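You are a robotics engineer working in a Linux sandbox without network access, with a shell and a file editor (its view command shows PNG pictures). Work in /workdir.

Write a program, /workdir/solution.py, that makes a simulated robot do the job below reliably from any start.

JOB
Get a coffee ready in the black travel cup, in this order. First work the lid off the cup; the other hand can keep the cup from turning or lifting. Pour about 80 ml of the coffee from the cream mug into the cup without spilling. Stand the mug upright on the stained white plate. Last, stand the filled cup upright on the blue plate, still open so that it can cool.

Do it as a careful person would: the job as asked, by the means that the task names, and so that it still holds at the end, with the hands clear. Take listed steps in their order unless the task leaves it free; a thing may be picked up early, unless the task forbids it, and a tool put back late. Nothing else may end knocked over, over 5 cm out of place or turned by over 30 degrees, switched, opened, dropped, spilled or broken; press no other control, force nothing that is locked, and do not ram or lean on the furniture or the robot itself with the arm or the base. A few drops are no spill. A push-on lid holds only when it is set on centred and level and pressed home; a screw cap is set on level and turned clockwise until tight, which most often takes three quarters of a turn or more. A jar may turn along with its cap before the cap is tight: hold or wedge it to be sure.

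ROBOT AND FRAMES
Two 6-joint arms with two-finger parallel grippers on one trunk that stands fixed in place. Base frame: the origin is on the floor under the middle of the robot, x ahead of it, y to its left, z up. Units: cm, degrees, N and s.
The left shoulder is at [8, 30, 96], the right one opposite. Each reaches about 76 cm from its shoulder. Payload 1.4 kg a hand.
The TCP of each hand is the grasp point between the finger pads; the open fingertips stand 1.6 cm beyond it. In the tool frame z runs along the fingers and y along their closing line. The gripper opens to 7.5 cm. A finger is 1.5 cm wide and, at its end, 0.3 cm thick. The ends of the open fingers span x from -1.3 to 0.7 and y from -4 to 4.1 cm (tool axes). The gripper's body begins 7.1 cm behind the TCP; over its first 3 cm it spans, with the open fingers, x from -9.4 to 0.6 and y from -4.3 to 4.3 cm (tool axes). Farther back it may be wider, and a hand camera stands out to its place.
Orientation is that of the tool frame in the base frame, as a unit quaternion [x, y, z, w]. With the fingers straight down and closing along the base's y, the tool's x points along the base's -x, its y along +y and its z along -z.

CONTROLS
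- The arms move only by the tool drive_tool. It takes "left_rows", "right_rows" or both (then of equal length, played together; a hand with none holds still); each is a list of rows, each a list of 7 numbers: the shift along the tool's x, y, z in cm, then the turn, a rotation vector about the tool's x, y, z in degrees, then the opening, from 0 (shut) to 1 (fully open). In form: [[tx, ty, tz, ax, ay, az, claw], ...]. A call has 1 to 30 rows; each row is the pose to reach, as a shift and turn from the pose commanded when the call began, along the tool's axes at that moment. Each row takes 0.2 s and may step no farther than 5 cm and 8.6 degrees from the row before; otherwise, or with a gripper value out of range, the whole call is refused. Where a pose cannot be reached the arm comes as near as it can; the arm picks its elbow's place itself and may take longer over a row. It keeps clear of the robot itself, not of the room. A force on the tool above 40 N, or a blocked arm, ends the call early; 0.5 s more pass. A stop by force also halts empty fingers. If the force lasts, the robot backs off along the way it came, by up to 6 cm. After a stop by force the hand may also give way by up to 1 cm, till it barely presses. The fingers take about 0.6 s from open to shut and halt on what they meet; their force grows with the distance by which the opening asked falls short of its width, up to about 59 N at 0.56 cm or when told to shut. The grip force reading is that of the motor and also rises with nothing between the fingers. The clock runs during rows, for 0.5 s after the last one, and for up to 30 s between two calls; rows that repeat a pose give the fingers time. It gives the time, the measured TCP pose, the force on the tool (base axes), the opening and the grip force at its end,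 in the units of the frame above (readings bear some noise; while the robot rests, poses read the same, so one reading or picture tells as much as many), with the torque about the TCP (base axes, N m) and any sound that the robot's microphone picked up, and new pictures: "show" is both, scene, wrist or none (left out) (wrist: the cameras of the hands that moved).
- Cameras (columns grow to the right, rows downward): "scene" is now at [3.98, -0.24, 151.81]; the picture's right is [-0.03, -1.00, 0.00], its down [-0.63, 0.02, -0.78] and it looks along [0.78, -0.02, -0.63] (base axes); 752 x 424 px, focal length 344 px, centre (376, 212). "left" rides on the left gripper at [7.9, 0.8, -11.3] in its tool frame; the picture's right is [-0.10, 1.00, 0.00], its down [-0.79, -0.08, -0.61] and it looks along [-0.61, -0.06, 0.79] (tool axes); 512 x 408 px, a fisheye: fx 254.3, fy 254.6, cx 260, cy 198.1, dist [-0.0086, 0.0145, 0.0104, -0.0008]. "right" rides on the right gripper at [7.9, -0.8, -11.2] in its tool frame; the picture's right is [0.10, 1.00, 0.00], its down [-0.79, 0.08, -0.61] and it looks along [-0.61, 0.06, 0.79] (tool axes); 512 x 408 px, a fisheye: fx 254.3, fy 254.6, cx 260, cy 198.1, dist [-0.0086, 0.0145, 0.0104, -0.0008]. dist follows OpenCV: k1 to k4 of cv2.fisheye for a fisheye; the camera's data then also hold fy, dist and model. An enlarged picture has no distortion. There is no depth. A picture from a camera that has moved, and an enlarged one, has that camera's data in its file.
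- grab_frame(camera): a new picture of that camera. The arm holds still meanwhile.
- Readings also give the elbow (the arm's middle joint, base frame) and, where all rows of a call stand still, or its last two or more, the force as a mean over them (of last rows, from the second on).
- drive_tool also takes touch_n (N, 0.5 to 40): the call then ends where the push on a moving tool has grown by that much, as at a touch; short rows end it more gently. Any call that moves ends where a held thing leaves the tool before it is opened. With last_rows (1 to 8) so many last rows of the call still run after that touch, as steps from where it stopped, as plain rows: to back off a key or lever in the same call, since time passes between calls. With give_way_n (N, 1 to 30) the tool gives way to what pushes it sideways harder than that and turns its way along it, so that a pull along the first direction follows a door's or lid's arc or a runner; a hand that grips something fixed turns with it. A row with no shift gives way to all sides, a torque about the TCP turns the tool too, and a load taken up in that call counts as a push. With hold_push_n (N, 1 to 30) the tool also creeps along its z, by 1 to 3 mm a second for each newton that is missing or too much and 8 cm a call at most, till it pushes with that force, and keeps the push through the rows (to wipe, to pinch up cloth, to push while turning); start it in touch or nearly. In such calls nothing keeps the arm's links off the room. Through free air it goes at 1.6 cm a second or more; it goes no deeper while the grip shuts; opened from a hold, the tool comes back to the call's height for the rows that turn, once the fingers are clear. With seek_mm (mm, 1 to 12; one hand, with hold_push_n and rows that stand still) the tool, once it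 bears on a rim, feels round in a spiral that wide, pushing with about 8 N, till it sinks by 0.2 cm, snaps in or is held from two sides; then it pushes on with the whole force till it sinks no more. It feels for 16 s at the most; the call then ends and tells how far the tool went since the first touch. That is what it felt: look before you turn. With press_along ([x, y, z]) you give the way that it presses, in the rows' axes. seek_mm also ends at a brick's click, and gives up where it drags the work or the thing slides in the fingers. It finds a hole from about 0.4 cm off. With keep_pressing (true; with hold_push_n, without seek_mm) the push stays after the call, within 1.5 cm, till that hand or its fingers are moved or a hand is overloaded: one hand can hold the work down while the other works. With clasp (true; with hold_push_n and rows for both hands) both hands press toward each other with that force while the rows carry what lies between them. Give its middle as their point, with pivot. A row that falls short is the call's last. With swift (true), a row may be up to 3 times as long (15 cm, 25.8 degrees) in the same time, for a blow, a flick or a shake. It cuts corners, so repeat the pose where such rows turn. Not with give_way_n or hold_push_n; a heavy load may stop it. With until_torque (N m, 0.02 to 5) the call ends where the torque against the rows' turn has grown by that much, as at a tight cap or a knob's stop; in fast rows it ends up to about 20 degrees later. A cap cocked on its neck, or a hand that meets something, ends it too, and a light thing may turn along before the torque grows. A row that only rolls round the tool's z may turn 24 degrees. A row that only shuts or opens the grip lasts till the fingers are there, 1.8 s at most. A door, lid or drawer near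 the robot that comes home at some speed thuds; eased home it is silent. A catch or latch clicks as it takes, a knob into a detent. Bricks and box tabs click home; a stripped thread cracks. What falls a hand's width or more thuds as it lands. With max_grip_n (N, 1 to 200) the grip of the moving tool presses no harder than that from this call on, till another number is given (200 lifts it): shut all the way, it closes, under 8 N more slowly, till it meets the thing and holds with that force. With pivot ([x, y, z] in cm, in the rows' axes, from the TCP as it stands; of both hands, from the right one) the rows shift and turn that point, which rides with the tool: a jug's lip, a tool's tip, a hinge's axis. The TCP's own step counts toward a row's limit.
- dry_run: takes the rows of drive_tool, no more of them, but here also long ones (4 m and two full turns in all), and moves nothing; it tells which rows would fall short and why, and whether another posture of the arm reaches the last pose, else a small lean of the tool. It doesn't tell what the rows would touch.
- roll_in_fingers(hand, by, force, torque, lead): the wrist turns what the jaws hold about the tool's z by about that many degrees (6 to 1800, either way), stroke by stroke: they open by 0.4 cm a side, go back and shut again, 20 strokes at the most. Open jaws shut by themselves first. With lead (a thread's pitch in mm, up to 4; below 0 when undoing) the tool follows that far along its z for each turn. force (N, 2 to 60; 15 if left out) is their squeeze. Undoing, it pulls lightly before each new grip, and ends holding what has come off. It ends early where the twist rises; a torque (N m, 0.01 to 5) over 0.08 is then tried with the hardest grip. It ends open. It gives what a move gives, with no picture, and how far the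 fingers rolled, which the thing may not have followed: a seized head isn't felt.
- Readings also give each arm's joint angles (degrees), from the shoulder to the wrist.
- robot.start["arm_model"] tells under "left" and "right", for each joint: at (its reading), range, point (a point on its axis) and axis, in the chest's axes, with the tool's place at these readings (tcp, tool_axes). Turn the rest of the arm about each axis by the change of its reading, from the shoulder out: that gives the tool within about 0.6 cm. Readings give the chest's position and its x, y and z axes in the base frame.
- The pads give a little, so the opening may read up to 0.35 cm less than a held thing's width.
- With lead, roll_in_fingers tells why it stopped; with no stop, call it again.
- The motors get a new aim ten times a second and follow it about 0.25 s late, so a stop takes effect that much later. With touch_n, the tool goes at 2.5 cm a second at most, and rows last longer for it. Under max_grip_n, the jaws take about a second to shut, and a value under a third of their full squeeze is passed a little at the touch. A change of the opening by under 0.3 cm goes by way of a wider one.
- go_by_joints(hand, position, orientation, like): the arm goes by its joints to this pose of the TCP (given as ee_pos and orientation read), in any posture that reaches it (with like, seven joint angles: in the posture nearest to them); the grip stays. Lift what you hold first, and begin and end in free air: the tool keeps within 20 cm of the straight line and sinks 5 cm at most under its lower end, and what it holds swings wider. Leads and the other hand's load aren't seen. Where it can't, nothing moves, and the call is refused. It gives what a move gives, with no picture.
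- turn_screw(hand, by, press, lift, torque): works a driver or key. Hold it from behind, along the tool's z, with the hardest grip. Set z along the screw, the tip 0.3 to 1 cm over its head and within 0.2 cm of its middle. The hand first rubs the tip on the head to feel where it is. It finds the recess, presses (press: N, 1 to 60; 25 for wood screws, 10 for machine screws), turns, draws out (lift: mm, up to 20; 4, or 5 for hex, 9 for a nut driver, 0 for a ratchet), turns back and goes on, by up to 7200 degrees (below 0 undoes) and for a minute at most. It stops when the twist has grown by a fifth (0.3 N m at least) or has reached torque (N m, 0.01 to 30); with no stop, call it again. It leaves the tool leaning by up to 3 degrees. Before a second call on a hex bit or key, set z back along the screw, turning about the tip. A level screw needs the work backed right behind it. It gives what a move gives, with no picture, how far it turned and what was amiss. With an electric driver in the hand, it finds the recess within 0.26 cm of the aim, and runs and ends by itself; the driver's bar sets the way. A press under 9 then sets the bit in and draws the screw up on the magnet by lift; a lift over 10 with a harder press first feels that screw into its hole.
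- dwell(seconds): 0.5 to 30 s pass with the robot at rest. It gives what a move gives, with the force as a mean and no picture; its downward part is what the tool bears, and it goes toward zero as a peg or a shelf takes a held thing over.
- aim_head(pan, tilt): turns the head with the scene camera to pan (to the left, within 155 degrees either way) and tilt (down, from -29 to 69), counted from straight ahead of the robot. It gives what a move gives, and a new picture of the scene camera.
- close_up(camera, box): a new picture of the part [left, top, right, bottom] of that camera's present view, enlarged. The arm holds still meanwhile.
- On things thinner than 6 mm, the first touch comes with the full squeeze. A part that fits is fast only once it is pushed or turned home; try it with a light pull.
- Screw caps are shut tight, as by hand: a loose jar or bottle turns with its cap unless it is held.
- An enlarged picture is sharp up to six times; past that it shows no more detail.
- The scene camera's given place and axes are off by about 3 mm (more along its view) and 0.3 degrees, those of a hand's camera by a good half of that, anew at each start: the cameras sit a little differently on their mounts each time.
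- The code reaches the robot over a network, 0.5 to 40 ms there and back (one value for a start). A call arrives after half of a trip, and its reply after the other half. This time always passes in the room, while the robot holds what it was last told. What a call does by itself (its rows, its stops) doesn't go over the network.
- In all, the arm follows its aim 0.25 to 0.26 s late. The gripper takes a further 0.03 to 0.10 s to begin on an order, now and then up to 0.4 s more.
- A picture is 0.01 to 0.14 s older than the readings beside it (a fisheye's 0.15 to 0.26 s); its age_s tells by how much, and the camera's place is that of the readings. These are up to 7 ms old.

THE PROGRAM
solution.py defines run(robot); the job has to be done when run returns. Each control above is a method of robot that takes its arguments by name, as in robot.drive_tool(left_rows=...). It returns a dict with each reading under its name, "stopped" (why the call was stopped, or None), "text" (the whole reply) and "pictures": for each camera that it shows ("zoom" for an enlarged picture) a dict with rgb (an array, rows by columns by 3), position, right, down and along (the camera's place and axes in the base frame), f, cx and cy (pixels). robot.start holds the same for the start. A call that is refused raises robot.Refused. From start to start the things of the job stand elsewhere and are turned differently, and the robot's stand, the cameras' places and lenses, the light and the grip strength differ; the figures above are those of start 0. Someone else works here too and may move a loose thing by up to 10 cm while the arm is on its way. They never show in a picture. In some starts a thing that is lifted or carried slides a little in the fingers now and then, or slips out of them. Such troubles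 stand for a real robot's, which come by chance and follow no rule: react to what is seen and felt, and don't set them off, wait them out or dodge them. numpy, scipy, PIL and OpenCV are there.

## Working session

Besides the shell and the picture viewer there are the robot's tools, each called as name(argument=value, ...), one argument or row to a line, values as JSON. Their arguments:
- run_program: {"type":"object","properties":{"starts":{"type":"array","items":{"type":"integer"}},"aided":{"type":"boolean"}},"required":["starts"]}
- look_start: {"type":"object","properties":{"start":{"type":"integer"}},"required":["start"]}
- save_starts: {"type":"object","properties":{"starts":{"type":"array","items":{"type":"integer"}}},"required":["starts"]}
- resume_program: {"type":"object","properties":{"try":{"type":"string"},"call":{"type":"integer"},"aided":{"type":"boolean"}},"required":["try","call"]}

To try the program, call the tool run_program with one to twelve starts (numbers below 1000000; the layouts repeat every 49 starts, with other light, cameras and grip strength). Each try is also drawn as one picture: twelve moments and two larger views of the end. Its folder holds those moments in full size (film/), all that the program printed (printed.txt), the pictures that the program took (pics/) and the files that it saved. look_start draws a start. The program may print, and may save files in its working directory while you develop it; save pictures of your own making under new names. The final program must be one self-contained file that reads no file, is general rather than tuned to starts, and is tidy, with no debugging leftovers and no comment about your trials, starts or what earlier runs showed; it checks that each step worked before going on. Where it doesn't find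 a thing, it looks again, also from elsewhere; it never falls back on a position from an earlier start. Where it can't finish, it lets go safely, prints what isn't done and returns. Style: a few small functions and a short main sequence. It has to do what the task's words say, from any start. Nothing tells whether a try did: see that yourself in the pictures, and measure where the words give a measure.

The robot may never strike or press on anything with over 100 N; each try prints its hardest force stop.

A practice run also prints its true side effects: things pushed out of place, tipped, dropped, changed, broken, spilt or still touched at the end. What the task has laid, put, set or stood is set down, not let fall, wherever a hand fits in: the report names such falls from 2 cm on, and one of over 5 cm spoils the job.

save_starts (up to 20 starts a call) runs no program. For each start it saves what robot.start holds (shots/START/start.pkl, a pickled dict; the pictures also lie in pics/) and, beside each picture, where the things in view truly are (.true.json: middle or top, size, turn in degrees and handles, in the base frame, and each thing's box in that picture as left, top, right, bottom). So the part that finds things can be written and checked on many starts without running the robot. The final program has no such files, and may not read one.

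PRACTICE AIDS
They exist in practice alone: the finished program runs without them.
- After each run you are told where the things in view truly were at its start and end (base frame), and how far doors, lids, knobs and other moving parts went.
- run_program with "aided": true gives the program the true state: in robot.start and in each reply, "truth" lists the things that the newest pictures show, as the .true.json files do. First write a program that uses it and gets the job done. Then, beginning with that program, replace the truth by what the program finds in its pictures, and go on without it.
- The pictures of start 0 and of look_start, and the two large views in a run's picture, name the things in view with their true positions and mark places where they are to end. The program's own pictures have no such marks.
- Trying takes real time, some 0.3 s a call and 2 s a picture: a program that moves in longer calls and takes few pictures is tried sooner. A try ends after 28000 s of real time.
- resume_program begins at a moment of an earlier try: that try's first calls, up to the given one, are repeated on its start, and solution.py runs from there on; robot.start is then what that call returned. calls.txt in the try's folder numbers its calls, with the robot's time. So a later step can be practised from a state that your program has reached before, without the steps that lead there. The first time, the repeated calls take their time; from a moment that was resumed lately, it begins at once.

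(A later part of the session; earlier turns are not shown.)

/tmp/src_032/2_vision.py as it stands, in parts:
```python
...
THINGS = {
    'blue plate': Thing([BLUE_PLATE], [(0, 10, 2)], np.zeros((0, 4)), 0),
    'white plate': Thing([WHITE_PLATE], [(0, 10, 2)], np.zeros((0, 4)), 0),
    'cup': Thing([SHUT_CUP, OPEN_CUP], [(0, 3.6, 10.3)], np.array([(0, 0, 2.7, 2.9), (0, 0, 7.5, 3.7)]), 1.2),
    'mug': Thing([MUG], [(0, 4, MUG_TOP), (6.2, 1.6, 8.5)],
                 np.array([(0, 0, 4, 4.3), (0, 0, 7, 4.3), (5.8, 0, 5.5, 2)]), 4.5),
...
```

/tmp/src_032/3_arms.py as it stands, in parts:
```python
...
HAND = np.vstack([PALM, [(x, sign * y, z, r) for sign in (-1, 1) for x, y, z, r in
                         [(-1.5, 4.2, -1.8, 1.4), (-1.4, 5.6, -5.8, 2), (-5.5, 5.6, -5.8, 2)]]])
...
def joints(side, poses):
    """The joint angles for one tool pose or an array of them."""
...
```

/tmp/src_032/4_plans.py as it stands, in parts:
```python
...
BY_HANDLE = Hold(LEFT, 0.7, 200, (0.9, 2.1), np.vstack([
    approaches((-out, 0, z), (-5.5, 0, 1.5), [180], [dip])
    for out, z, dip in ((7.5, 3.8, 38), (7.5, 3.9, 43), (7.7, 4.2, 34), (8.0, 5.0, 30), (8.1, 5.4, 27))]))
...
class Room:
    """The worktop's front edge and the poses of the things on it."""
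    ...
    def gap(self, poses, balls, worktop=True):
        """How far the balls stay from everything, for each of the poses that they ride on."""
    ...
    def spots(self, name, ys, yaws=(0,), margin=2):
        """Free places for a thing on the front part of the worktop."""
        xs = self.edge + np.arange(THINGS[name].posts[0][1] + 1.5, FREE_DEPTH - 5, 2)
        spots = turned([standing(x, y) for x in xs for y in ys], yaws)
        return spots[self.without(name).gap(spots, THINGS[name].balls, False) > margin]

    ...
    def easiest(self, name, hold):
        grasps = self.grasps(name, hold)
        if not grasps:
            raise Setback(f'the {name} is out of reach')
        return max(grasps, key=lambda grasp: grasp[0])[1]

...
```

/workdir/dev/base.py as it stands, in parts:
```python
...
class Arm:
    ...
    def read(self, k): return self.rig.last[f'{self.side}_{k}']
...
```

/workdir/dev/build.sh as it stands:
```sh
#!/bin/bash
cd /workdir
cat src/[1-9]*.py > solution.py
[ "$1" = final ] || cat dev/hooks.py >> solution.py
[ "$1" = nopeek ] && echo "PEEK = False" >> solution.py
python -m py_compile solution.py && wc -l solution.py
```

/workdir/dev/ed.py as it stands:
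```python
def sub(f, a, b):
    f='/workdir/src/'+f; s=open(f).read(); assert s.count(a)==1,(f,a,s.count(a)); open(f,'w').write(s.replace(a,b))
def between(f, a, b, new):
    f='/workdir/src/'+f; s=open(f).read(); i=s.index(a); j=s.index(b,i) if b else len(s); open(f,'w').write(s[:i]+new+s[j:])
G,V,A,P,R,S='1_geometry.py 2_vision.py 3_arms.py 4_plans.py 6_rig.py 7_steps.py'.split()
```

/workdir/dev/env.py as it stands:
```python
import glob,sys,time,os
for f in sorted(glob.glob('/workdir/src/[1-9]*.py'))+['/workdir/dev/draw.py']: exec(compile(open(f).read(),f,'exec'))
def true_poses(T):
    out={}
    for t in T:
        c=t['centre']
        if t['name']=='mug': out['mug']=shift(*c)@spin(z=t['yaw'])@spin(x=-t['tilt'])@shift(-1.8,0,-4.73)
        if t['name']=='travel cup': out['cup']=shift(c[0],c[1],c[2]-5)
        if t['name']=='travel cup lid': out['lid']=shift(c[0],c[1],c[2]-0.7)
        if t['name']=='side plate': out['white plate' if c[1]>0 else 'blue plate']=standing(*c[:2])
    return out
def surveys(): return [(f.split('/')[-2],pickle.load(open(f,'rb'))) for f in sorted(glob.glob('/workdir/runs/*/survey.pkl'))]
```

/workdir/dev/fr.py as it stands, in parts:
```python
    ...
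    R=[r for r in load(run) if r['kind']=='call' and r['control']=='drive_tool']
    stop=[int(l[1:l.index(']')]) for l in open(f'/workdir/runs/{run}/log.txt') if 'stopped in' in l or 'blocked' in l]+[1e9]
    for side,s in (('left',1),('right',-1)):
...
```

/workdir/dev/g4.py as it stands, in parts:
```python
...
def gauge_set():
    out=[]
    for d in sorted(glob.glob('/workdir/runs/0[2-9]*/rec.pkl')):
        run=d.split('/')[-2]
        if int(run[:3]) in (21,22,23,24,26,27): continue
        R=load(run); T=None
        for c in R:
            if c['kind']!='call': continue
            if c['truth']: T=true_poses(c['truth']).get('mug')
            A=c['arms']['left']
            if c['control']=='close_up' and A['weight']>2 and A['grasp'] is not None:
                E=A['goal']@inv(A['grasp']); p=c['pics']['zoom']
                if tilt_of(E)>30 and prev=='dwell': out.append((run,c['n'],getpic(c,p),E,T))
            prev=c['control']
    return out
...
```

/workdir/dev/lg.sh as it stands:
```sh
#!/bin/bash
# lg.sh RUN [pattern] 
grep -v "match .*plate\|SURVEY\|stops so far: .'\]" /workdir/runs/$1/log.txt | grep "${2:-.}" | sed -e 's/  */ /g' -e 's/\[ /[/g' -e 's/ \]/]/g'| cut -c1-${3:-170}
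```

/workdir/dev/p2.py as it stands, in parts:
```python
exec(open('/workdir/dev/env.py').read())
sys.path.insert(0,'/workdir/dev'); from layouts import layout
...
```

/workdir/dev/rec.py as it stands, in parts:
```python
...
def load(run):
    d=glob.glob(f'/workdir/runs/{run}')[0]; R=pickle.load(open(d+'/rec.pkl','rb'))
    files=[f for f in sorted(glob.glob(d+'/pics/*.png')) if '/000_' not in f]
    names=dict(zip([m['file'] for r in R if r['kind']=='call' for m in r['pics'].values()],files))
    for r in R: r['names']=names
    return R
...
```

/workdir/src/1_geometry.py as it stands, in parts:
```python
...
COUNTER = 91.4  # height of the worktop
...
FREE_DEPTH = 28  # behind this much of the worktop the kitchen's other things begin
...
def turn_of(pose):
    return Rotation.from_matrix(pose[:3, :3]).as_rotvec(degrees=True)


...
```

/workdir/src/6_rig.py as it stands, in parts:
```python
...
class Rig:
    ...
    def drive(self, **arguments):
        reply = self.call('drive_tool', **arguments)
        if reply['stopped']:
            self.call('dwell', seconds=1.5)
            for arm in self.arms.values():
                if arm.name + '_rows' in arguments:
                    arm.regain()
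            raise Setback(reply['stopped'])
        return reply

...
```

```bash
cd /workdir && python - <<'E'
exec(open('dev/ed.py').read())
between(P,"    to_handle = room.easiest","    return np.clip(space",'''    to_handle, depth = room.easiest('mug', BY_HANDLE).way, spots[:, 0, 3] - room.edge
    to_hand = np.array([Room(np.inf, {'lid': spot}).gap(to_handle, HAND).min() for spot in spots])
    space = np.min([room.gap(spots, THINGS['lid'].balls, False), 2 * (depth - 3), 2 * (FREE_DEPTH - 6 - depth),
                    2 * aside[:, 0] - 17, 3 * to_hand - 5], 0)
''')
between(A,"PALM = np.array","HAND = ",'''PALM = np.array([(x, y, -8.6, 2.8) for x in (-2, -7) for y in (-2.3, 2.3)] + [
    (-4.4, 0, -13, 3.8), (-4.4, 0, -18, 4.5), (2.5, 0, -10, 1.6), (5.5, 0, -11, 1.6), (8.7, 0, -12.3, 2.1)])
''')
E
export OMP_NUM_THREADS=1; (timeout 560 python dev/p2.py 103 130 0 > /tmp/p2a.txt 2>&1 &) ; timeout 560 python dev/p2.py 104 130 10 > /tmp/p2b.txt 2>&1; sleep 20; cut -c1-260 /tmp/p2a.txt /tmp/p2b.txt
```

```text
bad 0 of 130
2 46.8 c(51,-4,0) m(71,4,92) w(61,26,0) b(72,-22,0) FAIL the mug is out of reach
bad 1 of 130
```

```bash
cd /workdir && dev/build.sh nopeek && rm -rf /tmp/src_034 && cp -r src /tmp/src_034
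```

```text
1389 solution.py
```

run_program(
  starts=[20,21,22,23,24,25,26,27,28,29],
  aided=false,
)

```text
start 20: the program ran to its end; ended at 1011 s after 602 calls; force stops 0; side effects: none; picture: runs/034_start20/film.png
truly, at the start (base frame, cm): travel cup middle [51.7, -10.2, 96.4], turned -178.0 degrees; mug middle [42.0, 4.7, 96.1], turned -77.0 degrees; side plate middle [47.7, 29.0, 92.4], turned -99.0 degrees; side plate middle [52.0, -30.7, 92.4], turned -93.0 degrees; travel cup lid middle [51.7, -10.2, 101.0], turned -178.0 degrees; coffee drawer middle [57.6, -43.5, 75.9], slid to 0.0 (shut 0.0, open 38.0); pod jar lid middle [69.0, 49.0, 102.8], turned -28.0 degrees; pod jar middle [69.0, 49.0, 97.5], turned -28.0 degrees
truly, at the end (base frame, cm): travel cup middle [40.9, -6.3, 96.4], turned 177.0 degrees; mug middle [47.6, 4.4, 96.1], turned 139.0 degrees; side plate middle [47.7, 29.0, 92.4], turned -99.0 degrees; side plate middle [52.0, -30.7, 92.4], turned -93.0 degrees; utensil drawer middle [57.6, 21.5, 75.9], slid to 0.0 (shut 0.0, open 38.0); coffee pod middle [66.5, 30.5, 93.6], turned -90.0 degrees; travel cup lid middle [55.2, 44.2, 92.1], turned -132.0 degrees; coffee pod middle [74.0, 30.5, 93.6], turned -50.0 degrees; cereal bowl middle [79.0, 19.0, 94.8], turned -90.0 degrees; food can middle [73.0, 39.0, 96.8], turned -90.0 degrees; can lid middle [73.0, 39.0, 102.4], turned -90.0 degrees
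truly, parts that move: coffee drawer slides from 0 (shut) to 380 (open) mm: 0 at the start, 0 to 0 on the way, 0 at the end; utensil drawer slides from 0 (shut) to 380 (open) mm: 0 at the start, 0 to 0 on the way, 0 at the end
Setback: the mug is not where the hand expects it.
Setback: stopped in row 11 (left hand): the arm was blocked; the commanded pose is now the measured one.
Setback: stopped in row 6 (left hand): the arm was blocked; the commanded pose is now the measured one.
Setback: stopped in row 6 (left hand): the arm was blocked; the commanded pose is now the measured one.
Setback: stopped in row 9 (left hand): the arm was blocked; the commanded pose is now the measured one.
Setback: stopped in row 6 (left hand): the arm was blocked; the commanded pose is now the measured one.
Setback: stopped in row 9 (left hand): the arm was blocked; the commanded pose is now the measured one.
Setback: stopped in row 9 (left hand): the arm was blocked; the commanded pose is now the measured one.
Setback: stopped in row 9 (left hand): the arm was blocked; the commanded pose is now the measured one.
Setback: stopped in row 6 (left hand): the arm was blocked; the commanded pose is now the measured one.
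Setback: stopped in row 6 (left hand): the arm was blocked; the commanded pose is now the measured one.
About 0 ml poured. Not done: pour the coffee. Not done: stand the mug on the white plate. Not done: stand the cup on the blue plate.

start 21: the program ran to its end; ended at 697 s after 437 calls; force stops 0; side effects: none; picture: runs/034_start21/film.png
truly, at the start (base frame, cm): travel cup middle [49.7, -18.8, 96.4], turned 146.0 degrees; mug middle [52.1, -4.2, 96.1], turned -34.0 degrees; side plate middle [51.6, 16.0, 92.4], turned -84.0 degrees; side plate middle [50.6, -39.7, 92.4], turned -25.0 degrees; travel cup lid middle [49.7, -18.8, 101.0], turned 146.0 degrees; utensil drawer middle [57.6, 16.5, 75.9], slid to 0.0 (shut 0.0, open 38.0); coffee drawer middle [57.6, -48.5, 75.9], slid to 0.0 (shut 0.0, open 38.0); coffee pod middle [66.5, 25.5, 93.6], turned -90.0 degrees; pod jar middle [69.0, 44.0, 97.5], turned -28.0 degrees; food can middle [73.0, 34.0, 96.8], turned -90.0 degrees; pod jar lid middle [69.0, 44.0, 102.8], turned -28.0 degrees; coffee pod middle [74.0, 25.5, 93.6], turned -50.0 degrees; can lid middle [73.0, 34.0, 102.4], turned -90.0 degrees
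truly, at the end (base frame, cm): travel cup middle [51.9, -39.5, 97.0], turned 151.0 degrees; mug middle [49.8, 17.5, 96.8], turned 140.0 degrees; side plate middle [51.2, 17.2, 92.4], turned -96.0 degrees; side plate middle [50.6, -39.7, 92.4], turned -25.0 degrees; pod jar lid middle [69.0, 44.0, 102.8], turned -28.0 degrees
truly, parts that move: utensil drawer slides from 0 (shut) to 380 (open) mm: 0 at the start, 0 to 0 on the way, 0 at the end; coffee drawer slides from 0 (shut) to 380 (open) mm: 0 at the start, 0 to 0 on the way, 0 at the end
Setback: stopped in row 6 (left hand): the arm was blocked; the commanded pose is now the measured one.
Setback: the mug hangs too loosely in the fingers.
Setback: stopped in row 6 (left hand): the arm was blocked; the commanded pose is now the measured one.
Setback: stopped in row 6 (left hand): the arm was blocked; the commanded pose is now the measured one.
About 76 ml poured.

start 22: the program ran to its end; ended at 386 s after 232 calls; force stops 0; side effects: none; picture: runs/034_start22/film.png
truly, at the start (base frame, cm): travel cup middle [57.3, -16.2, 96.4], turned -174.0 degrees; mug middle [60.1, 14.3, 96.1], turned 28.0 degrees; side plate middle [55.1, 33.8, 92.4], turned 1.0 degrees; side plate middle [55.3, -32.2, 92.4], turned -90.0 degrees; travel cup lid middle [57.3, -16.2, 101.0], turned -174.0 degrees; utensil drawer middle [67.6, 21.5, 75.9], slid to 0.0 (shut 0.0, open 38.0); coffee drawer middle [67.6, -43.5, 75.9], slid to 0.0 (shut 0.0, open 38.0)
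truly, at the end (base frame, cm): travel cup middle [55.9, -31.2, 97.0], turned -156.0 degrees; mug middle [53.8, 35.1, 96.8], turned 129.0 degrees; side plate middle [55.1, 33.8, 92.4], turned 1.0 degrees; side plate middle [55.3, -32.2, 92.4], turned -90.0 degrees; travel cup lid middle [53.4, 50.9, 92.1], turned -136.0 degrees
truly, parts that move: utensil drawer slides from 0 (shut) to 380 (open) mm: 0 at the start, 0 to 0 on the way, 0 at the end; coffee drawer slides from 0 (shut) to 380 (open) mm: 0 at the start, 0 to 0 on the way, 0 at the end
About 80 ml poured.

start 23: the program ran to its end; ended at 377 s after 227 calls; force stops 0; side effects: none; picture: runs/034_start23/film.png
truly, at the start (base frame, cm): travel cup middle [63.3, -18.1, 96.4], turned 143.0 degrees; mug middle [61.2, 1.5, 96.1], turned -174.0 degrees; side plate middle [52.1, 19.7, 92.4], turned -177.0 degrees; side plate middle [61.9, -38.9, 92.4], turned -15.0 degrees; utensil drawer middle [57.6, 16.5, 75.9], slid to 0.0 (shut 0.0, open 38.0); coffee drawer middle [57.6, -48.5, 75.9], slid to 0.0 (shut 0.0, open 38.0); coffee pod middle [66.5, 25.5, 93.6], turned -90.0 degrees; travel cup lid middle [63.3, -18.1, 101.0], turned 143.0 degrees; pod jar middle [69.0, 44.0, 97.5], turned -28.0 degrees; food can middle [73.0, 34.0, 96.8], turned -90.0 degrees; pod jar lid middle [69.0, 44.0, 102.8], turned -28.0 degrees; coffee pod middle [74.0, 25.5, 93.6], turned -50.0 degrees; can lid middle [73.0, 34.0, 102.4], turned -90.0 degrees
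truly, at the end (base frame, cm): travel cup middle [62.7, -38.6, 97.0], turned 147.0 degrees; mug middle [50.4, 19.4, 96.8], turned -169.0 degrees; side plate middle [52.1, 19.7, 92.4], turned -177.0 degrees; side plate middle [61.9, -38.9, 92.4], turned -15.0 degrees; pod jar lid middle [69.0, 44.0, 102.8], turned -28.0 degrees
truly, parts that move: utensil drawer slides from 0 (shut) to 380 (open) mm: 0 at the start, 0 to 0 on the way, 0 at the end; coffee drawer slides from 0 (shut) to 380 (open) mm: 0 at the start, 0 to 0 on the way, 0 at the end
About 81 ml poured.

start 24: the program ran to its end; ended at 314 s after 198 calls; force stops 0; side effects: none; picture: runs/034_start24/film.png
truly, at the start (base frame, cm): travel cup middle [64.5, -3.8, 96.4], turned -18.0 degrees; mug middle [46.1, 3.6, 96.1], turned 131.0 degrees; side plate middle [49.7, 31.0, 92.4], turned 77.0 degrees; side plate middle [63.2, -27.0, 92.4], turned 165.0 degrees; utensil drawer middle [57.6, 26.5, 75.9], slid to 0.0 (shut 0.0, open 38.0); coffee drawer middle [57.6, -38.5, 75.9], slid to 0.0 (shut 0.0, open 38.0); coffee pod middle [66.5, 35.5, 93.6], turned -90.0 degrees; coffee pod middle [74.0, 35.5, 93.6], turned -50.0 degrees; travel cup lid middle [64.5, -3.8, 101.0], turned -18.0 degrees
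truly, at the end (base frame, cm): travel cup middle [63.4, -26.8, 97.0], turned -25.0 degrees; mug middle [48.6, 31.8, 96.8], turned 131.0 degrees; side plate middle [49.7, 31.0, 92.4], turned 77.0 degrees; side plate middle [63.2, -27.0, 92.4], turned 165.0 degrees; travel cup lid middle [42.0, 15.0, 92.1], turned -18.0 degrees
truly, parts that move: utensil drawer slides from 0 (shut) to 380 (open) mm: 0 at the start, 0 to 0 on the way, 0 at the end; coffee drawer slides from 0 (shut) to 380 (open) mm: 0 at the start, 0 to 0 on the way, 0 at the end
About 78 ml poured.

start 25: the program ran to its end; ended at 607 s after 386 calls; force stops 0; side effects: travel cup tipped; spilled 24 ml or g; something was spilt; picture: runs/034_start25/film.png
truly, at the start (base frame, cm): travel cup middle [50.5, -15.0, 96.4], turned -117.0 degrees; mug middle [46.7, -1.9, 96.1], turned -136.0 degrees; side plate middle [46.0, 22.0, 92.4], turned 83.0 degrees; side plate middle [49.2, -36.9, 92.4], turned 90.0 degrees; travel cup lid middle [50.5, -15.0, 101.0], turned -117.0 degrees; utensil drawer middle [57.6, 21.5, 75.9], slid to 0.0 (shut 0.0, open 38.0); coffee drawer middle [57.6, -43.5, 75.9], slid to 0.0 (shut 0.0, open 38.0); coffee pod middle [66.5, 30.5, 93.6], turned -90.0 degrees; pod jar middle [69.0, 49.0, 97.5], turned -28.0 degrees; pod jar lid middle [69.0, 49.0, 102.8], turned -28.0 degrees; food can middle [73.0, 39.0, 96.8], turned -90.0 degrees
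truly, at the end (base frame, cm): travel cup middle [49.0, -36.0, 95.0], turned -160.0 degrees; mug middle [45.0, 21.8, 96.8], turned 161.0 degrees; side plate middle [46.0, 22.0, 92.4], turned 83.0 degrees; side plate middle [49.2, -36.9, 92.4], turned 90.0 degrees; travel cup lid middle [58.0, 38.0, 92.1], turned -82.0 degrees; pod jar lid middle [69.0, 49.0, 102.8], turned -28.0 degrees
truly, parts that move: utensil drawer slides from 0 (shut) to 380 (open) mm: 0 at the start, 0 to 0 on the way, 0 at the end; coffee drawer slides from 0 (shut) to 380 (open) mm: 0 at the start, 0 to 0 on the way, 0 at the end
Setback: the mug hangs too loosely in the fingers.
Setback: stopped in row 9 (right hand): the held thing left the tool; the commanded pose is now the measured one.
Setback: the cup is not in sight.
Setback: the cup is not in sight.
Setback: the cup is not in sight.
Setback: the cup is not in sight.
Setback: the cup is not in sight.
About 79 ml poured. Not done: stand the cup on the blue plate.

start 26: the program ran to its end; ended at 462 s after 272 calls; force stops 0; side effects: none; picture: runs/034_start26/film.png
truly, at the start (base frame, cm): travel cup middle [63.4, -12.6, 96.4], turned -79.0 degrees; mug middle [43.9, 2.9, 96.1], turned -124.0 degrees; side plate middle [45.5, 27.0, 92.4], turned -89.0 degrees; side plate middle [49.3, -33.7, 92.4], turned -177.0 degrees; coffee drawer middle [57.6, -43.5, 75.9], slid to 0.0 (shut 0.0, open 38.0); travel cup lid middle [63.4, -12.6, 101.0], turned -79.0 degrees
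truly, at the end (base frame, cm): travel cup middle [50.1, -35.2, 97.0], turned -74.0 degrees; mug middle [44.4, 27.0, 96.8], turned 180.0 degrees; side plate middle [45.5, 27.0, 92.4], turned -89.0 degrees; side plate middle [49.3, -33.7, 92.4], turned -177.0 degrees
truly, parts that move: coffee drawer slides from 0 (shut) to 380 (open) mm: 0 at the start, 0 to 0 on the way, 0 at the end; utensil drawer slides from 0 (shut) to 380 (open) mm: 0 at the start, 0 to 0 on the way, 0 at the end
Setback: the mug has slipped out of the fingers.
Setback: stopped in row 1 (left hand): the held thing left the tool; the commanded pose is now the measured one.
About 79 ml poured.

start 27: the program ran to its end; ended at 433 s after 264 calls; force stops 0; side effects: none; picture: runs/034_start27/film.png
truly, at the start (base frame, cm): travel cup middle [62.2, 1.4, 96.4], turned 93.0 degrees; mug middle [58.4, 14.7, 96.1], turned -1.0 degrees; side plate middle [48.3, 36.2, 92.4], turned 147.0 degrees; side plate middle [56.3, -21.4, 92.4], turned -145.0 degrees; coffee drawer middle [57.6, -33.5, 75.9], slid to 0.0 (shut 0.0, open 38.0); utensil drawer middle [57.6, 31.5, 75.9], slid to 0.0 (shut 0.0, open 38.0); coffee pod middle [66.5, 40.5, 93.6], turned -90.0 degrees; travel cup lid middle [62.2, 1.4, 101.0], turned 93.0 degrees
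truly, at the end (base frame, cm): travel cup middle [57.1, -21.8, 97.0], turned 92.0 degrees; mug middle [47.1, 37.7, 96.8], turned 160.0 degrees; side plate middle [48.3, 36.2, 92.4], turned 147.0 degrees; side plate middle [56.3, -21.4, 92.4], turned -145.0 degrees; travel cup lid middle [42.1, -14.4, 92.1], turned 122.0 degrees
truly, parts that move: coffee drawer slides from 0 (shut) to 380 (open) mm: 0 at the start, 0 to 0 on the way, 0 at the end; utensil drawer slides from 0 (shut) to 380 (open) mm: 0 at the start, 0 to 0 on the way, 0 at the end
About 79 ml poured.

start 28: the program ran to its end; ended at 339 s after 197 calls; force stops 0; side effects: none; picture: runs/034_start28/film.png
truly, at the start (base frame, cm): travel cup middle [50.2, -2.5, 96.4], turned -141.0 degrees; mug middle [53.2, 11.0, 96.1], turned -4.0 degrees; side plate middle [57.1, 39.0, 92.4], turned -101.0 degrees; side plate middle [57.6, -27.7, 92.4], turned -30.0 degrees; travel cup lid middle [50.2, -2.5, 101.0], turned -141.0 degrees; utensil drawer middle [67.6, 31.5, 75.9], slid to 0.0 (shut 0.0, open 38.0); coffee drawer middle [67.6, -33.5, 75.9], slid to 0.0 (shut 0.0, open 38.0)
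truly, at the end (base frame, cm): travel cup middle [57.7, -28.2, 97.0], turned -139.0 degrees; mug middle [56.7, 39.4, 96.8], turned 140.0 degrees; side plate middle [57.1, 39.0, 92.4], turned -101.0 degrees; side plate middle [57.6, -27.7, 92.4], turned -30.0 degrees; travel cup lid middle [53.8, 55.3, 92.1], turned -76.0 degrees
truly, parts that move: utensil drawer slides from 0 (shut) to 380 (open) mm: 0 at the start, 0 to 0 on the way, 0 at the end; coffee drawer slides from 0 (shut) to 380 (open) mm: 0 at the start, 0 to 0 on the way, 0 at the end
About 80 ml poured.

start 29: the program ran to its end; ended at 418 s after 238 calls; force stops 0; side effects: none; picture: runs/034_start29/film.png
truly, at the start (base frame, cm): travel cup middle [50.6, -12.9, 96.4], turned -61.0 degrees; mug middle [54.1, 1.8, 96.1], turned -63.0 degrees; side plate middle [46.4, 35.6, 92.4], turned 9.0 degrees; side plate middle [56.2, -32.3, 92.4], turned 122.0 degrees; travel cup lid middle [50.6, -12.9, 101.0], turned -61.0 degrees; coffee drawer middle [57.6, -43.5, 75.9], slid to 0.0 (shut 0.0, open 38.0); pod jar lid middle [69.0, 49.0, 102.8], turned -28.0 degrees
truly, at the end (base frame, cm): travel cup middle [57.2, -32.0, 97.0], turned -63.0 degrees; mug middle [45.7, 33.8, 96.8], turned -159.0 degrees; side plate middle [46.4, 35.6, 92.4], turned 9.0 degrees; side plate middle [56.2, -32.3, 92.4], turned 122.0 degrees; travel cup lid middle [43.9, -14.5, 92.1], turned 22.0 degrees; pod jar lid middle [69.0, 49.0, 102.8], turned -28.0 degrees
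truly, parts that move: coffee drawer slides from 0 (shut) to 380 (open) mm: 0 at the start, 0 to 0 on the way, 0 at the end; utensil drawer slides from 0 (shut) to 380 (open) mm: 0 at the start, 0 to 0 on the way, 0 at the end
About 85 ml poured.
```

```bash
cd /workdir; dev/lg.sh 034_start20 'TAKE\|hang\|gauge\|note\|SETB\|taken' 150 | head -48
```

```text
[10] TAKE mug BY_RIM 1 h32/d25 (41.5,6.2,0.0;-78) > (52.0,11.0,0.0;-175) q [-51. 15. 95. 55. 64. -73.]
[16] SETBACK in sight the mug is not where the hand expects it shares [0.32, 0.41]
[25] TAKE mug BY_RIM 1 h32/d25 (41.5,6.2,0.0;-78) > (52.0,11.0,0.0;-175) q [-51. 15. 95. 55. 64. -73.]
[40] taken w 0.91 off [0.04 -0.02 0.07] trim [-0.4 0. 0.4 -0.3 0.3 -0.1] q3 97.0
[58] TAKE cup BY_TOP -1 h-20/d40 (51.3,-10.3,0.0;0) > (41.6,-6.0,0.0;0) q [33. 25. 81. 39. -38. 41.]
[72] taken w 6.95 off [-0.08 0.02 -0.] trim [-0.5 -0. -0.1 0.1 0.2 0.3] q3 77.0
[88] TAKE cup BY_WAIST -1 h96/d46 (41.7,-6.0,0.0;0) > None q [14. 25. 95. 53. 43. 101.]
[103] taken w 5.83 off [-0.26 -0. 0.34] trim [0.3 -0.2 0.2 -0. -0.1 0.2] q3 98.0
[103] TAKE cup BY_LID 1 h-75/d25 (41.7,-6.0,0.0;0) > None q [-36. 14. 102. 5. -35. 19.]
[117] taken w 7.03 off [0.15 -0.17 -0.] trim [0.2 0.4 -0.1 -1.1 0.5 -0.] q3 100.0
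[122] note ['heard: pop']
[148] TAKE mug BY_HANDLE 1 h13/d38 (51.7,11.4,0.0;-167) > None q [-39. 12. 109. 21. 38. -37.]
[160] taken w 1.38 off [0.01 0.02 0.1] trim [-0.3 -0. -0. -0.1 0.2 -0.1] q3 112.0
[163] hang [0.4 0. -0.3] 4.8 0.93 read (52.0,11.4,2.4;-167) 
[168] hang [0.3 0.1 0.1] 0.6 0.97 read (48.9,3.0,2.5;142) 
[171] gauge ml 76.9 tilt 38 29.9 lip d [-1.26 0.7 0.] turn [8.1 2. 0.] true tilt 0
[172] note ['stopped in row 11 (left hand): the arm was blocked; the commanded pose is now the measured one']
[177] hang [0.3 0. 0.1] 0.6 0.97 read (48.3,3.5,2.0;142) 
[192] TAKE mug BY_HANDLE 1 h-38/d38 (48.4,2.9,0.0;142) > None q [-30. 3. 122. 4. -7. 5.]
[204] taken w 1.37 off [-0.05 -0.09 0.01] trim [0. 0. 0. 0. 0. 0.] q3 124.0
[207] hang [0.3 -0.1 0.] 2.0 1.0 read (48.7,2.8,2.5;142) 
[212] hang [0.3 -0.1 -0.1] 2.7 0.93 read (48.1,3.1,2.5;142) 
[215] gauge ml 126.7 tilt 38 34.4 lip d [-1.21 -0.25 -1.38] turn [3.8 3. 0.] true tilt 0
[218] gauge ml 122.1 tilt 48 48.4 lip d [-0.83 -0.25 -0.78] turn [-0.4 1.5 0.] true tilt 0
[219] note ['stopped in row 6 (left hand): the arm was blocked; the commanded pose is now the measured one']
[224] hang [0.4 -0.1 0.1] 1.6 0.96 read (47.6,3.7,2.0;142) 
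[239] TAKE mug BY_HANDLE 1 h-40/d38 (48.4,3.1,0.0;140) > None q [-29. 3. 122. 4. -9. 7.]
[253] taken w 1.36 off [-0.18 -0.02 0.06] trim [0.1 -0.5 0. -0.3 -0.6 -0.3] q3 124.0
[256] hang [0.1 -0. 0.2] 1.6 0.97 read (48.9,2.8,2.9;140) 
[261] hang [0.2 0. 0.1] 2.1 0.97 read (48.4,3.2,2.5;142) 
[264] gauge ml 92.3 tilt 38 35.2 lip d [-1.23 0.04 -0.78] turn [3. 3.6 0.] true tilt 0
[267] gauge ml 121.0 tilt 48 47.4 lip d [-0.22 -0.26 -0.74] turn [0.6 -0.2 0.] true tilt 0
[268] note ['stopped in row 6 (left hand): the arm was blocked; the commanded pose is now the measured one']
[273] hang [0.2 -0. 0.2] 0.8 0.94 read (47.7,3.7,1.9;142) 
[288] TAKE mug BY_HANDLE 1 h-41/d38 (49.1,3.3,0.0;139) > None q [-27. 4. 120. 5. -11. 9.]
[301] taken w 1.36 off [-0.26 -0.07 -0.11] trim [0.3 0.1 -0. 0. -0.2 0.1] q3 122.0
[304] hang [-0.3 -0.1 0.5] 1.1 0.93 read (49.5,3.1,2.8;139) 
[309] hang [-0.3 -0.1 0.6] 0.6 0.96 read (48.2,3.1,2.6;142) 
[312] gauge ml 93.7 tilt 38 35.6 lip d [-2. 0.23 -0.66] turn [2.6 4.1 0.] true tilt 0
[313] note ['stopped in row 9 (left hand): the arm was blocked; the commanded pose is now the measured one']
[318] hang [-0.4 -0.1 0.6] 0.1 0.96 read (47.9,3.7,2.2;142) 
[333] TAKE mug BY_HANDLE 1 h-41/d38 (48.6,3.1,0.0;139) > None q [-28. 3. 121. 5. -11. 8.]
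[346] taken w 1.36 off [-0.15 0.01 -0.01] trim [0.3 0. 0.3 0. -0.4 -0.] q3 122.0
[349] hang [-0.3 -0.1 0.4] 0.7 0.97 read (48.8,3.0,2.9;139) 
[354] hang [-0.3 -0.1 0.4] 0.7 0.97 read (48.3,3.1,2.9;142) 
[357] gauge ml 120.7 tilt 38 35.4 lip d [-1.27 -0.01 -1.28] turn [2.7 3.6 -0.] true tilt 0
[360] gauge ml 122.9 tilt 48 48.4 lip d [-0.7 -0.54 -0.07] turn [-0.4 1.2 -0.] true tilt 0
[361] note ['stopped in row 6 (left hand): the arm was blocked; the commanded pose is now the measured one']
```

```bash
cd /workdir && dev/lg.sh 034_start21 'TAKE\|hang\|gauge\|note\|SETB' 130 | head -50 | tail -46; dev/lg.sh 034_start25 . 150 | grep -B9 -A3 "left the tool"
```

```text
[11] TAKE mug BY_RIM 1 h-96/d25 (50.6,-3.1,0.0;-36) > (44.2,32.0,0.0;125) q [-25. 36. 67. 42. -59. 51.]
[44] TAKE mug BY_RIM 1 h-42/d50 (45.7,34.1,0.0;98) > (48.2,35.0,0.0;140) q [11. 4. 99. 49. -31. 46.]
[72] TAKE cup BY_TOP -1 h-30/d40 (49.5,-18.6,0.0;0) > (47.9,-10.5,0.0;0) q [26. 15. 93. 38. -39. 43.]
[100] TAKE cup BY_WAIST -1 h88/d46 (48.2,-10.7,0.0;0) > None q [6. 33. 84. 56. 43. 101.]
[113] TAKE cup BY_LID 1 h-85/d25 (48.2,-10.7,0.0;0) > None q [-33. 37. 67. 22. -45. 28.]
[134] note ['heard: pop']
[159] TAKE mug BY_HANDLE 1 h-47/d38 (49.5,35.6,0.0;133) > None q [31. 18. 97. 50. -51. 71.]
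[175] hang [-0. -0.2 -0.1] 1.1 1.0 read (49.5,35.3,2.1;132) 
[178] hang [-0. -0.1 -0.1] 1.0 0.99 read (49.5,35.3,2.1;132) 
[183] hang [-0.1 -0.1 0.1] 0 1.0 read (55.5,-2.4,3.1;137) 
[186] gauge ml 108.9 tilt 38 39.1 lip d [-0.94 0.56 -1.07] turn [-1.1 -0.6 0.] true tilt 0
[189] gauge ml 120.9 tilt 48 47.5 lip d [-0.37 -0.22 0.08] turn [0.5 0.6 0.] true tilt 0
[190] note ['stopped in row 6 (left hand): the arm was blocked; the commanded pose is now the measured one']
[195] hang [-0.2 -0.1 0.2] 2.0 0.99 read (55.6,-1.7,2.0;137) 
[210] TAKE mug BY_HANDLE 1 h-41/d43 (56.1,-1.6,0.0;139) > None q [-29. 24. 91. 18. -9. 9.]
[225] hang [-1.1 0. 3.5] 4.0 0.99 read (57.3,-2.2,4.1;138) 
[227] hang [0. -0. -0.] 4.5 0.99 read (56.7,-1.6,0.6;138) 
[241] TAKE mug BY_HANDLE 1 h-41/d43 (55.9,-1.6,0.0;139) > None q [-29. 24. 92. 18. -9. 9.]
[257] hang [-0.2 0. 0.] 0.8 0.97 read (56.3,-1.6,2.5;139) 
[262] hang [-0.2 0. 0.] 0.8 0.94 read (55.8,-1.9,2.9;137) 
[265] gauge ml 94.6 tilt 38 36.2 lip d [-0.97 -0.18 -0.67] turn [1.8 2.3 0.] true tilt 0
[268] gauge ml 119.6 tilt 48 46.9 lip d [-0.39 -0.02 -0.15] turn [1.1 -1.4 0.] true tilt 0
[269] note ['stopped in row 6 (left hand): the arm was blocked; the commanded pose is now the measured one']
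[274] hang [-0.2 -0. -0.] 1.2 1.0 read (55.2,-1.4,1.3;137) 
[289] TAKE mug BY_HANDLE 1 h-41/d43 (56.2,-2.4,0.0;139) > None q [-30. 25. 90. 19. -9. 8.]
[305] hang [-0.3 -0.1 0.2] 0.9 0.99 read (56.6,-2.4,2.3;139) 
[310] hang [-0.3 -0. 0.2] 0.8 1.0 read (55.8,-1.9,1.8;137) 
[313] gauge ml 96.9 tilt 38 35.7 lip d [-0.1 -0.69 -2.07] turn [2.4 -3.7 0.] true tilt 0
[316] gauge ml 121.4 tilt 48 46.9 lip d [-0.2 0.16 -0.46] turn [1.1 -2.2 0.] true tilt 0
[317] note ['stopped in row 6 (left hand): the arm was blocked; the commanded pose is now the measured one']
[322] hang [-0.3 -0. 0.5] 4.0 1.0 read (55.5,-1.5,1.6;137) 
[337] TAKE mug BY_HANDLE 1 h-41/d43 (56.6,-2.7,0.0;139) > None q [-30. 26. 88. 19. -9. 8.]
[353] hang [-0.3 0. 0.3] 0.8 0.97 read (56.9,-2.7,2.2;139) 
[358] hang [-0.3 0. 0.3] 0.3 0.99 read (55.6,-2.1,2.0;137) 
[361] gauge ml 94.6 tilt 38 36.4 lip d [-0.62 -0.25 -1.23] turn [1.7 2.8 0.] true tilt 0
[364] gauge ml 121.3 tilt 48 46.5 lip d [-0.8 -0.13 -0.28] turn [1.5 -0.9 0.] true tilt 0
[367] gauge ml 115.8 tilt 52 50.6 lip d [-0.78 -0.03 -0.49] turn [1.4 -0.7 -0.] true tilt 0
[370] gauge ml 118.7 tilt 52 52.4 lip d [-0.18 -0.15 0.08] turn [-0.4 0.6 -0.] true tilt 0
[375] gauge ml 47.1 tilt 59 58.8 lip d [-0.47 0. -0.11] turn [0.2 -0. -0.] true tilt 0
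[378] gauge ml 44.4 tilt 59 58.8 lip d [-0.05 -0.22 -0.28] turn [0.2 0.7 -0.] true tilt 0
[382] hang [-0.4 -0. 0.3] 0.6 1.0 read (55.3,-1.9,2.5;137) 
[385] hang [-0.3 -0. 0.2] 1.4 0.99 read (55.0,-0.2,3.0;137) 
[389] hang [-0.3 -0. 0.3] 0.5 0.94 read (51.3,17.1,5.1;140) 
[404] TAKE cup BY_TOP -1 h-30/d40 (47.3,-10.8,0.0;0) > (50.9,-39.6,0.7;0) q [37. 23. 82. 51. -45. 57.]
[285] match cup (40.7,-8.5,0.0;0) [0.93, 0.79] 
[286] match mug (46.1,21.4,0.7;158) [0.65] 
[287] match lid (57.4,38.2,0.0;0) [0.98] 
[287] TAKE cup BY_TOP -1 h-30/d40 (40.7,-8.5,0.0;0) > (48.2,-36.7,0.7;0) q [46. 17. 88. 59. -48. 69.]
[290] confirm ('cup', 'mug') [0.98, 0.66] [1.0, 0.0]
[293] sight right cup 0.99 d [0.82 -0.06 0.11] turn [2.6 1.7 -0.] cam [-0.04] 
[297] sight right cup 0.99 d [-0.05 0.13 0.13] turn [-0.9 -2.2 -0.1] cam [-0.05] 
[299] taken w 6.42 off [-0.09 0.06 0.04] trim [0.3 -0.4 -0.1 0.1 0.6 0.] q3 88.0
[301] confirm ('blue plate',) [0.99] [1.0]
[302] note ['stopped in row 9 (right hand): the held thing left the tool; the commanded pose is now the measured one']
[303] release right cup w 0.0 goal (47.4,-30.3,5.6;-1) read (47.4,-30.3,5.6;-1) 
[314] match cup NO (49.4,32.4,0.0;0) [0.97, 0.23] 
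[315] match cup NO (45.8,-38.8,0.0;0) [0.23, 0.06] 
```

```bash
cd /workdir && cat > /tmp/lag2.py <<'E'
exec(open('/workdir/dev/env.py').read())
import re,pickle
np.set_printoptions(precision=1,suppress=True,linewidth=200)
for d in sorted(glob.glob('/workdir/runs/02[89]_*')+glob.glob('/workdir/runs/03[24]*')):
    try: R=pickle.load(open(d+'/rec.pkl','rb'))
    except Exception: continue
    log=open(d+'/log.txt').read(); B={int(n) for n in re.findall(r'\[(\d+)\] note.*blocked',log)}
    ok=[];bl=[]
    for c in R:
        if c['kind']=='call' and c['control']=='drive_tool' and c['arms']['left']['weight']>3:
            A=c['arms']['left']; D=inv(A['aim'])@A['pose']; F=inv(A['aim'])@A['goal']
            row=(norm(D[:3,3]),norm(turn_of(D)),norm(F[:3,3]),norm(turn_of(F)),joints(1,A['pose'])-joints(1,A['aim']),joints(1,A['goal']).round())
            (bl if c['n'] in B else ok).append(row)
    if ok:
        m=max(ok,key=lambda r:r[0])
        print(d[14:].replace('start',''),'ok max %.1f %.1f ff %.1f %.1f'%m[:4],m[4],m[5],'| blocked ff',[round(float(b[2]),1) for b in bl])
E
python /tmp/lag2.py | sed -e 's/  */ /g' | sort -k4 -n -r | awk 'NR<=22 || /ff \[[0-9]/'
```

```text
029_63 ok max 6.4 9.9 ff 5.3 9.1 [0.2 2.2 1.7 5.9 0.5 0.1] [-26. 41. 67. 4. -10. 60.] | blocked ff []
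034_21 ok max 6.1 9.7 ff 4.4 8.0 [0. 2.1 2.3 5.3 1.4 0.3] [-30. 35. 65. 20. -21. 63.] | blocked ff [4.7, 4.7, 4.5]
029_49 ok max 6.1 9.9 ff 5.2 9.0 [-0. 1.9 1.6 6.4 0.6 -0.1] [-26. 39. 70. 1. -12. 63.] | blocked ff []
028_14 ok max 6.0 9.4 ff 4.7 8.5 [-0.2 1.3 3.6 4.5 -0.1 0. ] [-16. 53. 44. 27. -5. 4.] | blocked ff []
029_56 ok max 5.6 9.2 ff 5.0 8.7 [-0.4 1.3 2.2 5.8 -0. 0.4] [-33. 42. 61. 12. -10. 62.] | blocked ff []
032_64 ok max 5.5 9.2 ff 4.7 8.5 [-0.1 1.9 1.3 6. 1.2 0.3] [-19. 26. 87. -3. -21. 62.] | blocked ff []
034_20 ok max 5.4 9.4 ff 4.1 7.9 [-0.2 1.8 2. 5.5 1.5 0.1] [-29. 10. 98. 8. -22. 61.] | blocked ff [4.2, 4.3, 4.4, 4.3, 4.4, 4.2, 4.3, 4.2, 4.3, 4.4]
034_22 ok max 5.2 8.7 ff 4.4 7.9 [ 0.2 2.3 0.6 5.5 1.1 -0.4] [-20. 36. 71. 10. -28. 68.] | blocked ff []
032_52 ok max 5.1 8.9 ff 4.5 8.2 [ 0.5 1.5 1.2 6.1 0.6 -0. ] [-22. 27. 87. -2. -26. 70.] | blocked ff []
034_23 ok max 5.0 8.6 ff 5.0 8.8 [ 0.3 1.7 0.8 6. 0.4 -0.1] [-30. 33. 77. 1. -14. 68.] | blocked ff []
032_67 ok max 5.0 8.6 ff 4.5 8.3 [0.1 1.2 1.6 5.7 0.7 0.1] [-25. 25. 90. -3. -23. 68.] | blocked ff []
028_3 ok max 5.0 8.7 ff 4.5 8.3 [ 0.2 1.6 1.3 5.8 0.4 -0.2] [-26. 20. 95. -3. -21. 68.] | blocked ff []
028_2 ok max 5.0 8.8 ff 4.5 8.4 [0.4 2. 0.6 6.2 1. 0.1] [-22. 19. 97. -4. -18. 68.] | blocked ff []
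028_1 ok max 5.0 8.5 ff 4.6 8.2 [ 0.3 1.5 1.3 5.4 0.8 -0.3] [-28. 35. 75. 5. -25. 67.] | blocked ff []
034_26 ok max 4.9 8.6 ff 4.3 8.0 [-0.3 1.3 1.4 6. 1.5 0.5] [-24. 21. 93. 1. -23. 68.] | blocked ff []
029_59 ok max 4.9 8.5 ff 4.5 8.1 [0.1 1.5 1.3 5.8 1.2 0.4] [-28. 24. 88. 3. -19. 71.] | blocked ff []
034_29 ok max 4.8 8.3 ff 4.8 8.6 [0.3 1.5 1. 5.7 0.8 0. ] [-27. 25. 87. -2. -17. 69.] | blocked ff []
034_28 ok max 4.8 8.3 ff 4.5 8.2 [0. 1.6 0.9 5.9 0.9 0.5] [-20. 21. 96. -7. -23. 70.] | blocked ff []
034_25 ok max 4.8 8.8 ff 4.6 8.8 [ 0.3 1.4 1.2 5.8 1.1 -0.5] [-29. 15. 106. -15. -29. 69.] | blocked ff []
032_61 ok max 4.8 8.8 ff 4.3 8.1 [-0.1 1.6 1. 6.2 1.2 0.1] [-15. 19. 96. 2. -20. 66.] | blocked ff []
029_17 ok max 4.8 8.5 ff 4.3 8.1 [-0.1 1. 1.9 5.7 1.3 0.5] [-20. 14. 104. -4. -20. 70.] | blocked ff []
029_114 ok max 4.8 8.2 ff 4.5 8.5 [0. 1.4 1.5 5.3 0.5 0. ] [-34. 16. 102. -9. -19. 69.] | blocked ff []
```

```bash
cd /workdir && cat > /tmp/lag3.py <<'E'
exec(open('/workdir/dev/env.py').read())
import re,pickle
np.set_printoptions(precision=1,suppress=True,linewidth=200)
for spec in sys.argv[1:]:
    run,a,b=spec.split(':')
    for c in pickle.load(open(f'/workdir/runs/{run}/rec.pkl','rb')):
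        if c['kind']=='call' and int(a)<=c['n']<=int(b) and c['control'] in('drive_tool','dwell'):
            A=c['arms']['left']; D=inv(A['aim'])@A['pose']
            print(c['n'],c['control'][:3],c['t'],'z goal/aim/read',np.array([A[k][2,3]-COUNTER for k in ('goal','aim','pose')]),'lag %.1f %.1f'%(norm(D[:3,3]),norm(turn_of(D))),'qread',joints(1,A['pose']),'qaim-',joints(1,A['aim'])-joints(1,A['pose']),'F',c['now']['left_force'])
E
python /tmp/lag3.py 034_start20:208:222 034_start21:184:191 034_start21:362:374 | sed -e 's/  */ /g'; sed -n 213,222p runs/034_start20/calls.txt | tr '\n' ' '
```

```text
209 dri 376.3 z goal/aim/read [ 8.6 11.8 8.7] lag 3.6 6.9 qread [-30.1 -4.7 121.8 4.9 -6.9 4. ] qaim- [ 0.5 -0.4 -1.5 -4.9 -1.2 -0.3] F [-0.6, 1.2, -3.5]
211 dwe 377.9 z goal/aim/read [ 8.6 11.8 8.7] lag 3.6 6.9 qread [-30.1 -4.7 121.8 4.8 -6.9 4. ] qaim- [ 0.5 -0.4 -1.5 -4.9 -1.2 -0.3] F [-1.8, 0.7, -2.4]
213 dri 383.8 z goal/aim/read [13.1 16.7 13.1] lag 3.8 7.0 qread [-27.6 7.9 105.6 4.1 -24.5 54.7] qaim- [ 0.3 -0.8 -1.5 -4.7 -1.7 -0.3] F [0.6, -1.9, -3.8]
214 dwe 385.9 z goal/aim/read [13.1 16.7 13.1] lag 3.8 7.1 qread [-27.7 7.9 105.5 4.3 -24.6 54.8] qaim- [ 0.4 -0.8 -1.4 -4.9 -1.6 -0.4] F [-0.9, 0.6, -3.3]
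216 dri 388.6 z goal/aim/read [15.5 19.6 15.4] lag 4.3 7.5 qread [-29.5 6.6 107.4 -1.9 -19.8 65.8] qaim- [ 0.1 -0.6 -2. -5. -1.3 -0.6] F [1.3, -0.8, -2.1]
217 dwe 390.6 z goal/aim/read [15.5 19.6 15.4] lag 4.3 7.6 qread [-29.5 6.7 107.3 -1.8 -19.7 65.8] qaim- [ 0.2 -0.7 -1.9 -5.1 -1.4 -0.6] F [-1.1, 0.5, -3.7]
219 dri 393.0 z goal/aim/read [16.4 20.6 12.5] lag 8.4 15.3 qread [-30.2 7.3 108.8 1.8 -16. 68.6] qaim- [ 0.3 -1.9 -2.7 -10.8 -1.7 -0.5] F [-0.1, 0.4, -1.3]
220 dwe 395.0 z goal/aim/read [16.4 20.6 12.5] lag 8.4 15.3 qread [-30.3 7.3 108.8 1.8 -16. 68.6] qaim- [ 0.3 -1.9 -2.8 -10.7 -1.7 -0.4] F [-0.9, -0.1, -0.9]
221 dri 397.2 z goal/aim/read [17. 20.9 15.9] lag 5.1 9.1 qread [-28. 10.6 96.3 11.2 -21.3 63.4] qaim- [-0. -1.9 -1.4 -5.9 -1.1 -0.5] F [0.3, -0.7, -2.2]
222 dri 401.1 z goal/aim/read [ 9.6 12.8 8.6] lag 4.7 9.4 qread [-29.8 -4.3 119.8 9. -7.1 3.7] qaim- [ 0.1 -1.3 -1.4 -6.7 -1. -0. ] F [-1.5, 0.8, -2.5]
184 dri 317.6 z goal/aim/read [11.9 15.9 12.3] lag 3.9 7.2 qread [-28.6 29.8 77.2 12.4 -23. 59.9] qaim- [ 0.3 -0.6 -1.5 -4.9 -0.9 0.3] F [-1.3, 1.3, -3.0]
185 dwe 319.6 z goal/aim/read [11.9 15.9 12.3] lag 3.9 7.2 qread [-28.6 29.8 77.3 12.3 -23. 59.9] qaim- [ 0.3 -0.6 -1.6 -4.9 -0.9 0.3] F [-1.3, 0.4, -3.5]
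187 dri 321.8 z goal/aim/read [13.7 18.1 14.1] lag 4.2 7.5 qread [-29. 31. 76.8 6.1 -25.1 66.3] qaim- [ 0.1 -0.7 -1.6 -5.1 -0.4 0.2] F [-0.2, -0.6, -1.9]
188 dwe 323.8 z goal/aim/read [13.7 18.1 14.1] lag 4.2 7.5 qread [-29.1 30.9 76.9 6. -24.9 66.3] qaim- [ 0.2 -0.7 -1.6 -5.1 -0.6 0.3] F [1.5, 0.4, -1.6]
190 dri 326.2 z goal/aim/read [14.2 18.8 10. ] lag 9.0 15.9 qread [-29.6 31.2 81.8 5.7 -22.4 68.3] qaim- [ 0.3 -2.7 -2.1 -10.9 -1.6 0.5] F [0.3, 0.1, -1.3]
191 dwe 328.2 z goal/aim/read [14.2 18.8 10. ] lag 9.1 15.9 qread [-29.6 31.2 81.9 5.6 -22.4 68.3] qaim- [ 0.3 -2.7 -2.2 -10.8 -1.6 0.5] F [-0.4, -0.1, -1.6]
362 dri 586.0 z goal/aim/read [14.4 18.8 14.1] lag 4.8 8.3 qread [-31.6 29.9 75.1 12.1 -17. 65.2] qaim- [-0. -1.5 -1.2 -5.4 -0.6 0.3] F [-0.6, 0.3, -3.9]
363 dwe 588.0 z goal/aim/read [14.4 18.8 14.1] lag 4.8 8.3 qread [-31.6 29.9 75.2 12.1 -17. 65.2] qaim- [-0. -1.5 -1.3 -5.3 -0.6 0.3] F [-2.3, 1.1, -3.3]
365 dri 589.9 z goal/aim/read [14.5 19.1 13.6] lag 5.6 9.3 qread [-31.4 29.9 79.3 4.7 -16.8 67.8] qaim- [ 0. -2. -1.4 -5.8 -0.6 0.3] F [2.7, -1.7, -2.1]
366 dwe 591.9 z goal/aim/read [14.5 19.1 13.6] lag 5.6 9.3 qread [-31.4 30. 79.3 4.7 -16.8 67.8] qaim- [ 0. -2. -1.4 -5.7 -0.6 0.3] F [2.6, -2.2, -3.1]
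368 dri 593.7 z goal/aim/read [14.2 18.8 14.1] lag 4.8 7.9 qread [-30.8 30.9 78.2 3.3 -18.2 68.5] qaim- [-0. -1.2 -1.7 -5. -0.1 0.1] F [1.1, -0.3, -1.7]
369 dwe 595.7 z goal/aim/read [14.2 18.8 14.1] lag 4.8 7.9 qread [-30.8 30.9 78.2 3.2 -18.2 68.5] qaim- [-0. -1.2 -1.8 -4.9 -0.1 0.1] F [0.6, -0.8, -2.0]
372 dri 601.8 z goal/aim/read [14. 17.6 14.2] lag 3.5 6.4 qread [-30.8 30.9 78. 3.5 -18. 67.8] qaim- [ 0.2 -0.7 -1.1 -4.3 -0.5 0.5] F [-0.9, 0.2, -1.1]
373 dri 603.7 z goal/aim/read [14.4 18.2 13.9] lag 4.3 7.1 qread [-31.5 29.4 85.1 -6.1 -15.7 71.5] qaim- [ 0.1 -1.3 -1.4 -4.3 -0.5 0.5] F [1.3, -0.6, -1.6]
374 dwe 605.8 z goal/aim/read [14.4 18.2 13.9] lag 4.4 7.1 qread [-31.5 29.4 85.1 -6.2 -15.7 71.5] qaim- [ 0.1 -1.3 -1.4 -4.3 -0.5 0.5] F [1.3, 0.1, -2.4]
213 383.8 s drive_tool 214 385.9 s dwell 215 385.9 s close_up 216 388.6 s drive_tool 217 390.6 s dwell 218 390.6 s close_up 219 393.0 s drive_tool 220 395.0 s dwell 221 397.2 s drive_tool 222 401.1 s drive_tool 
```

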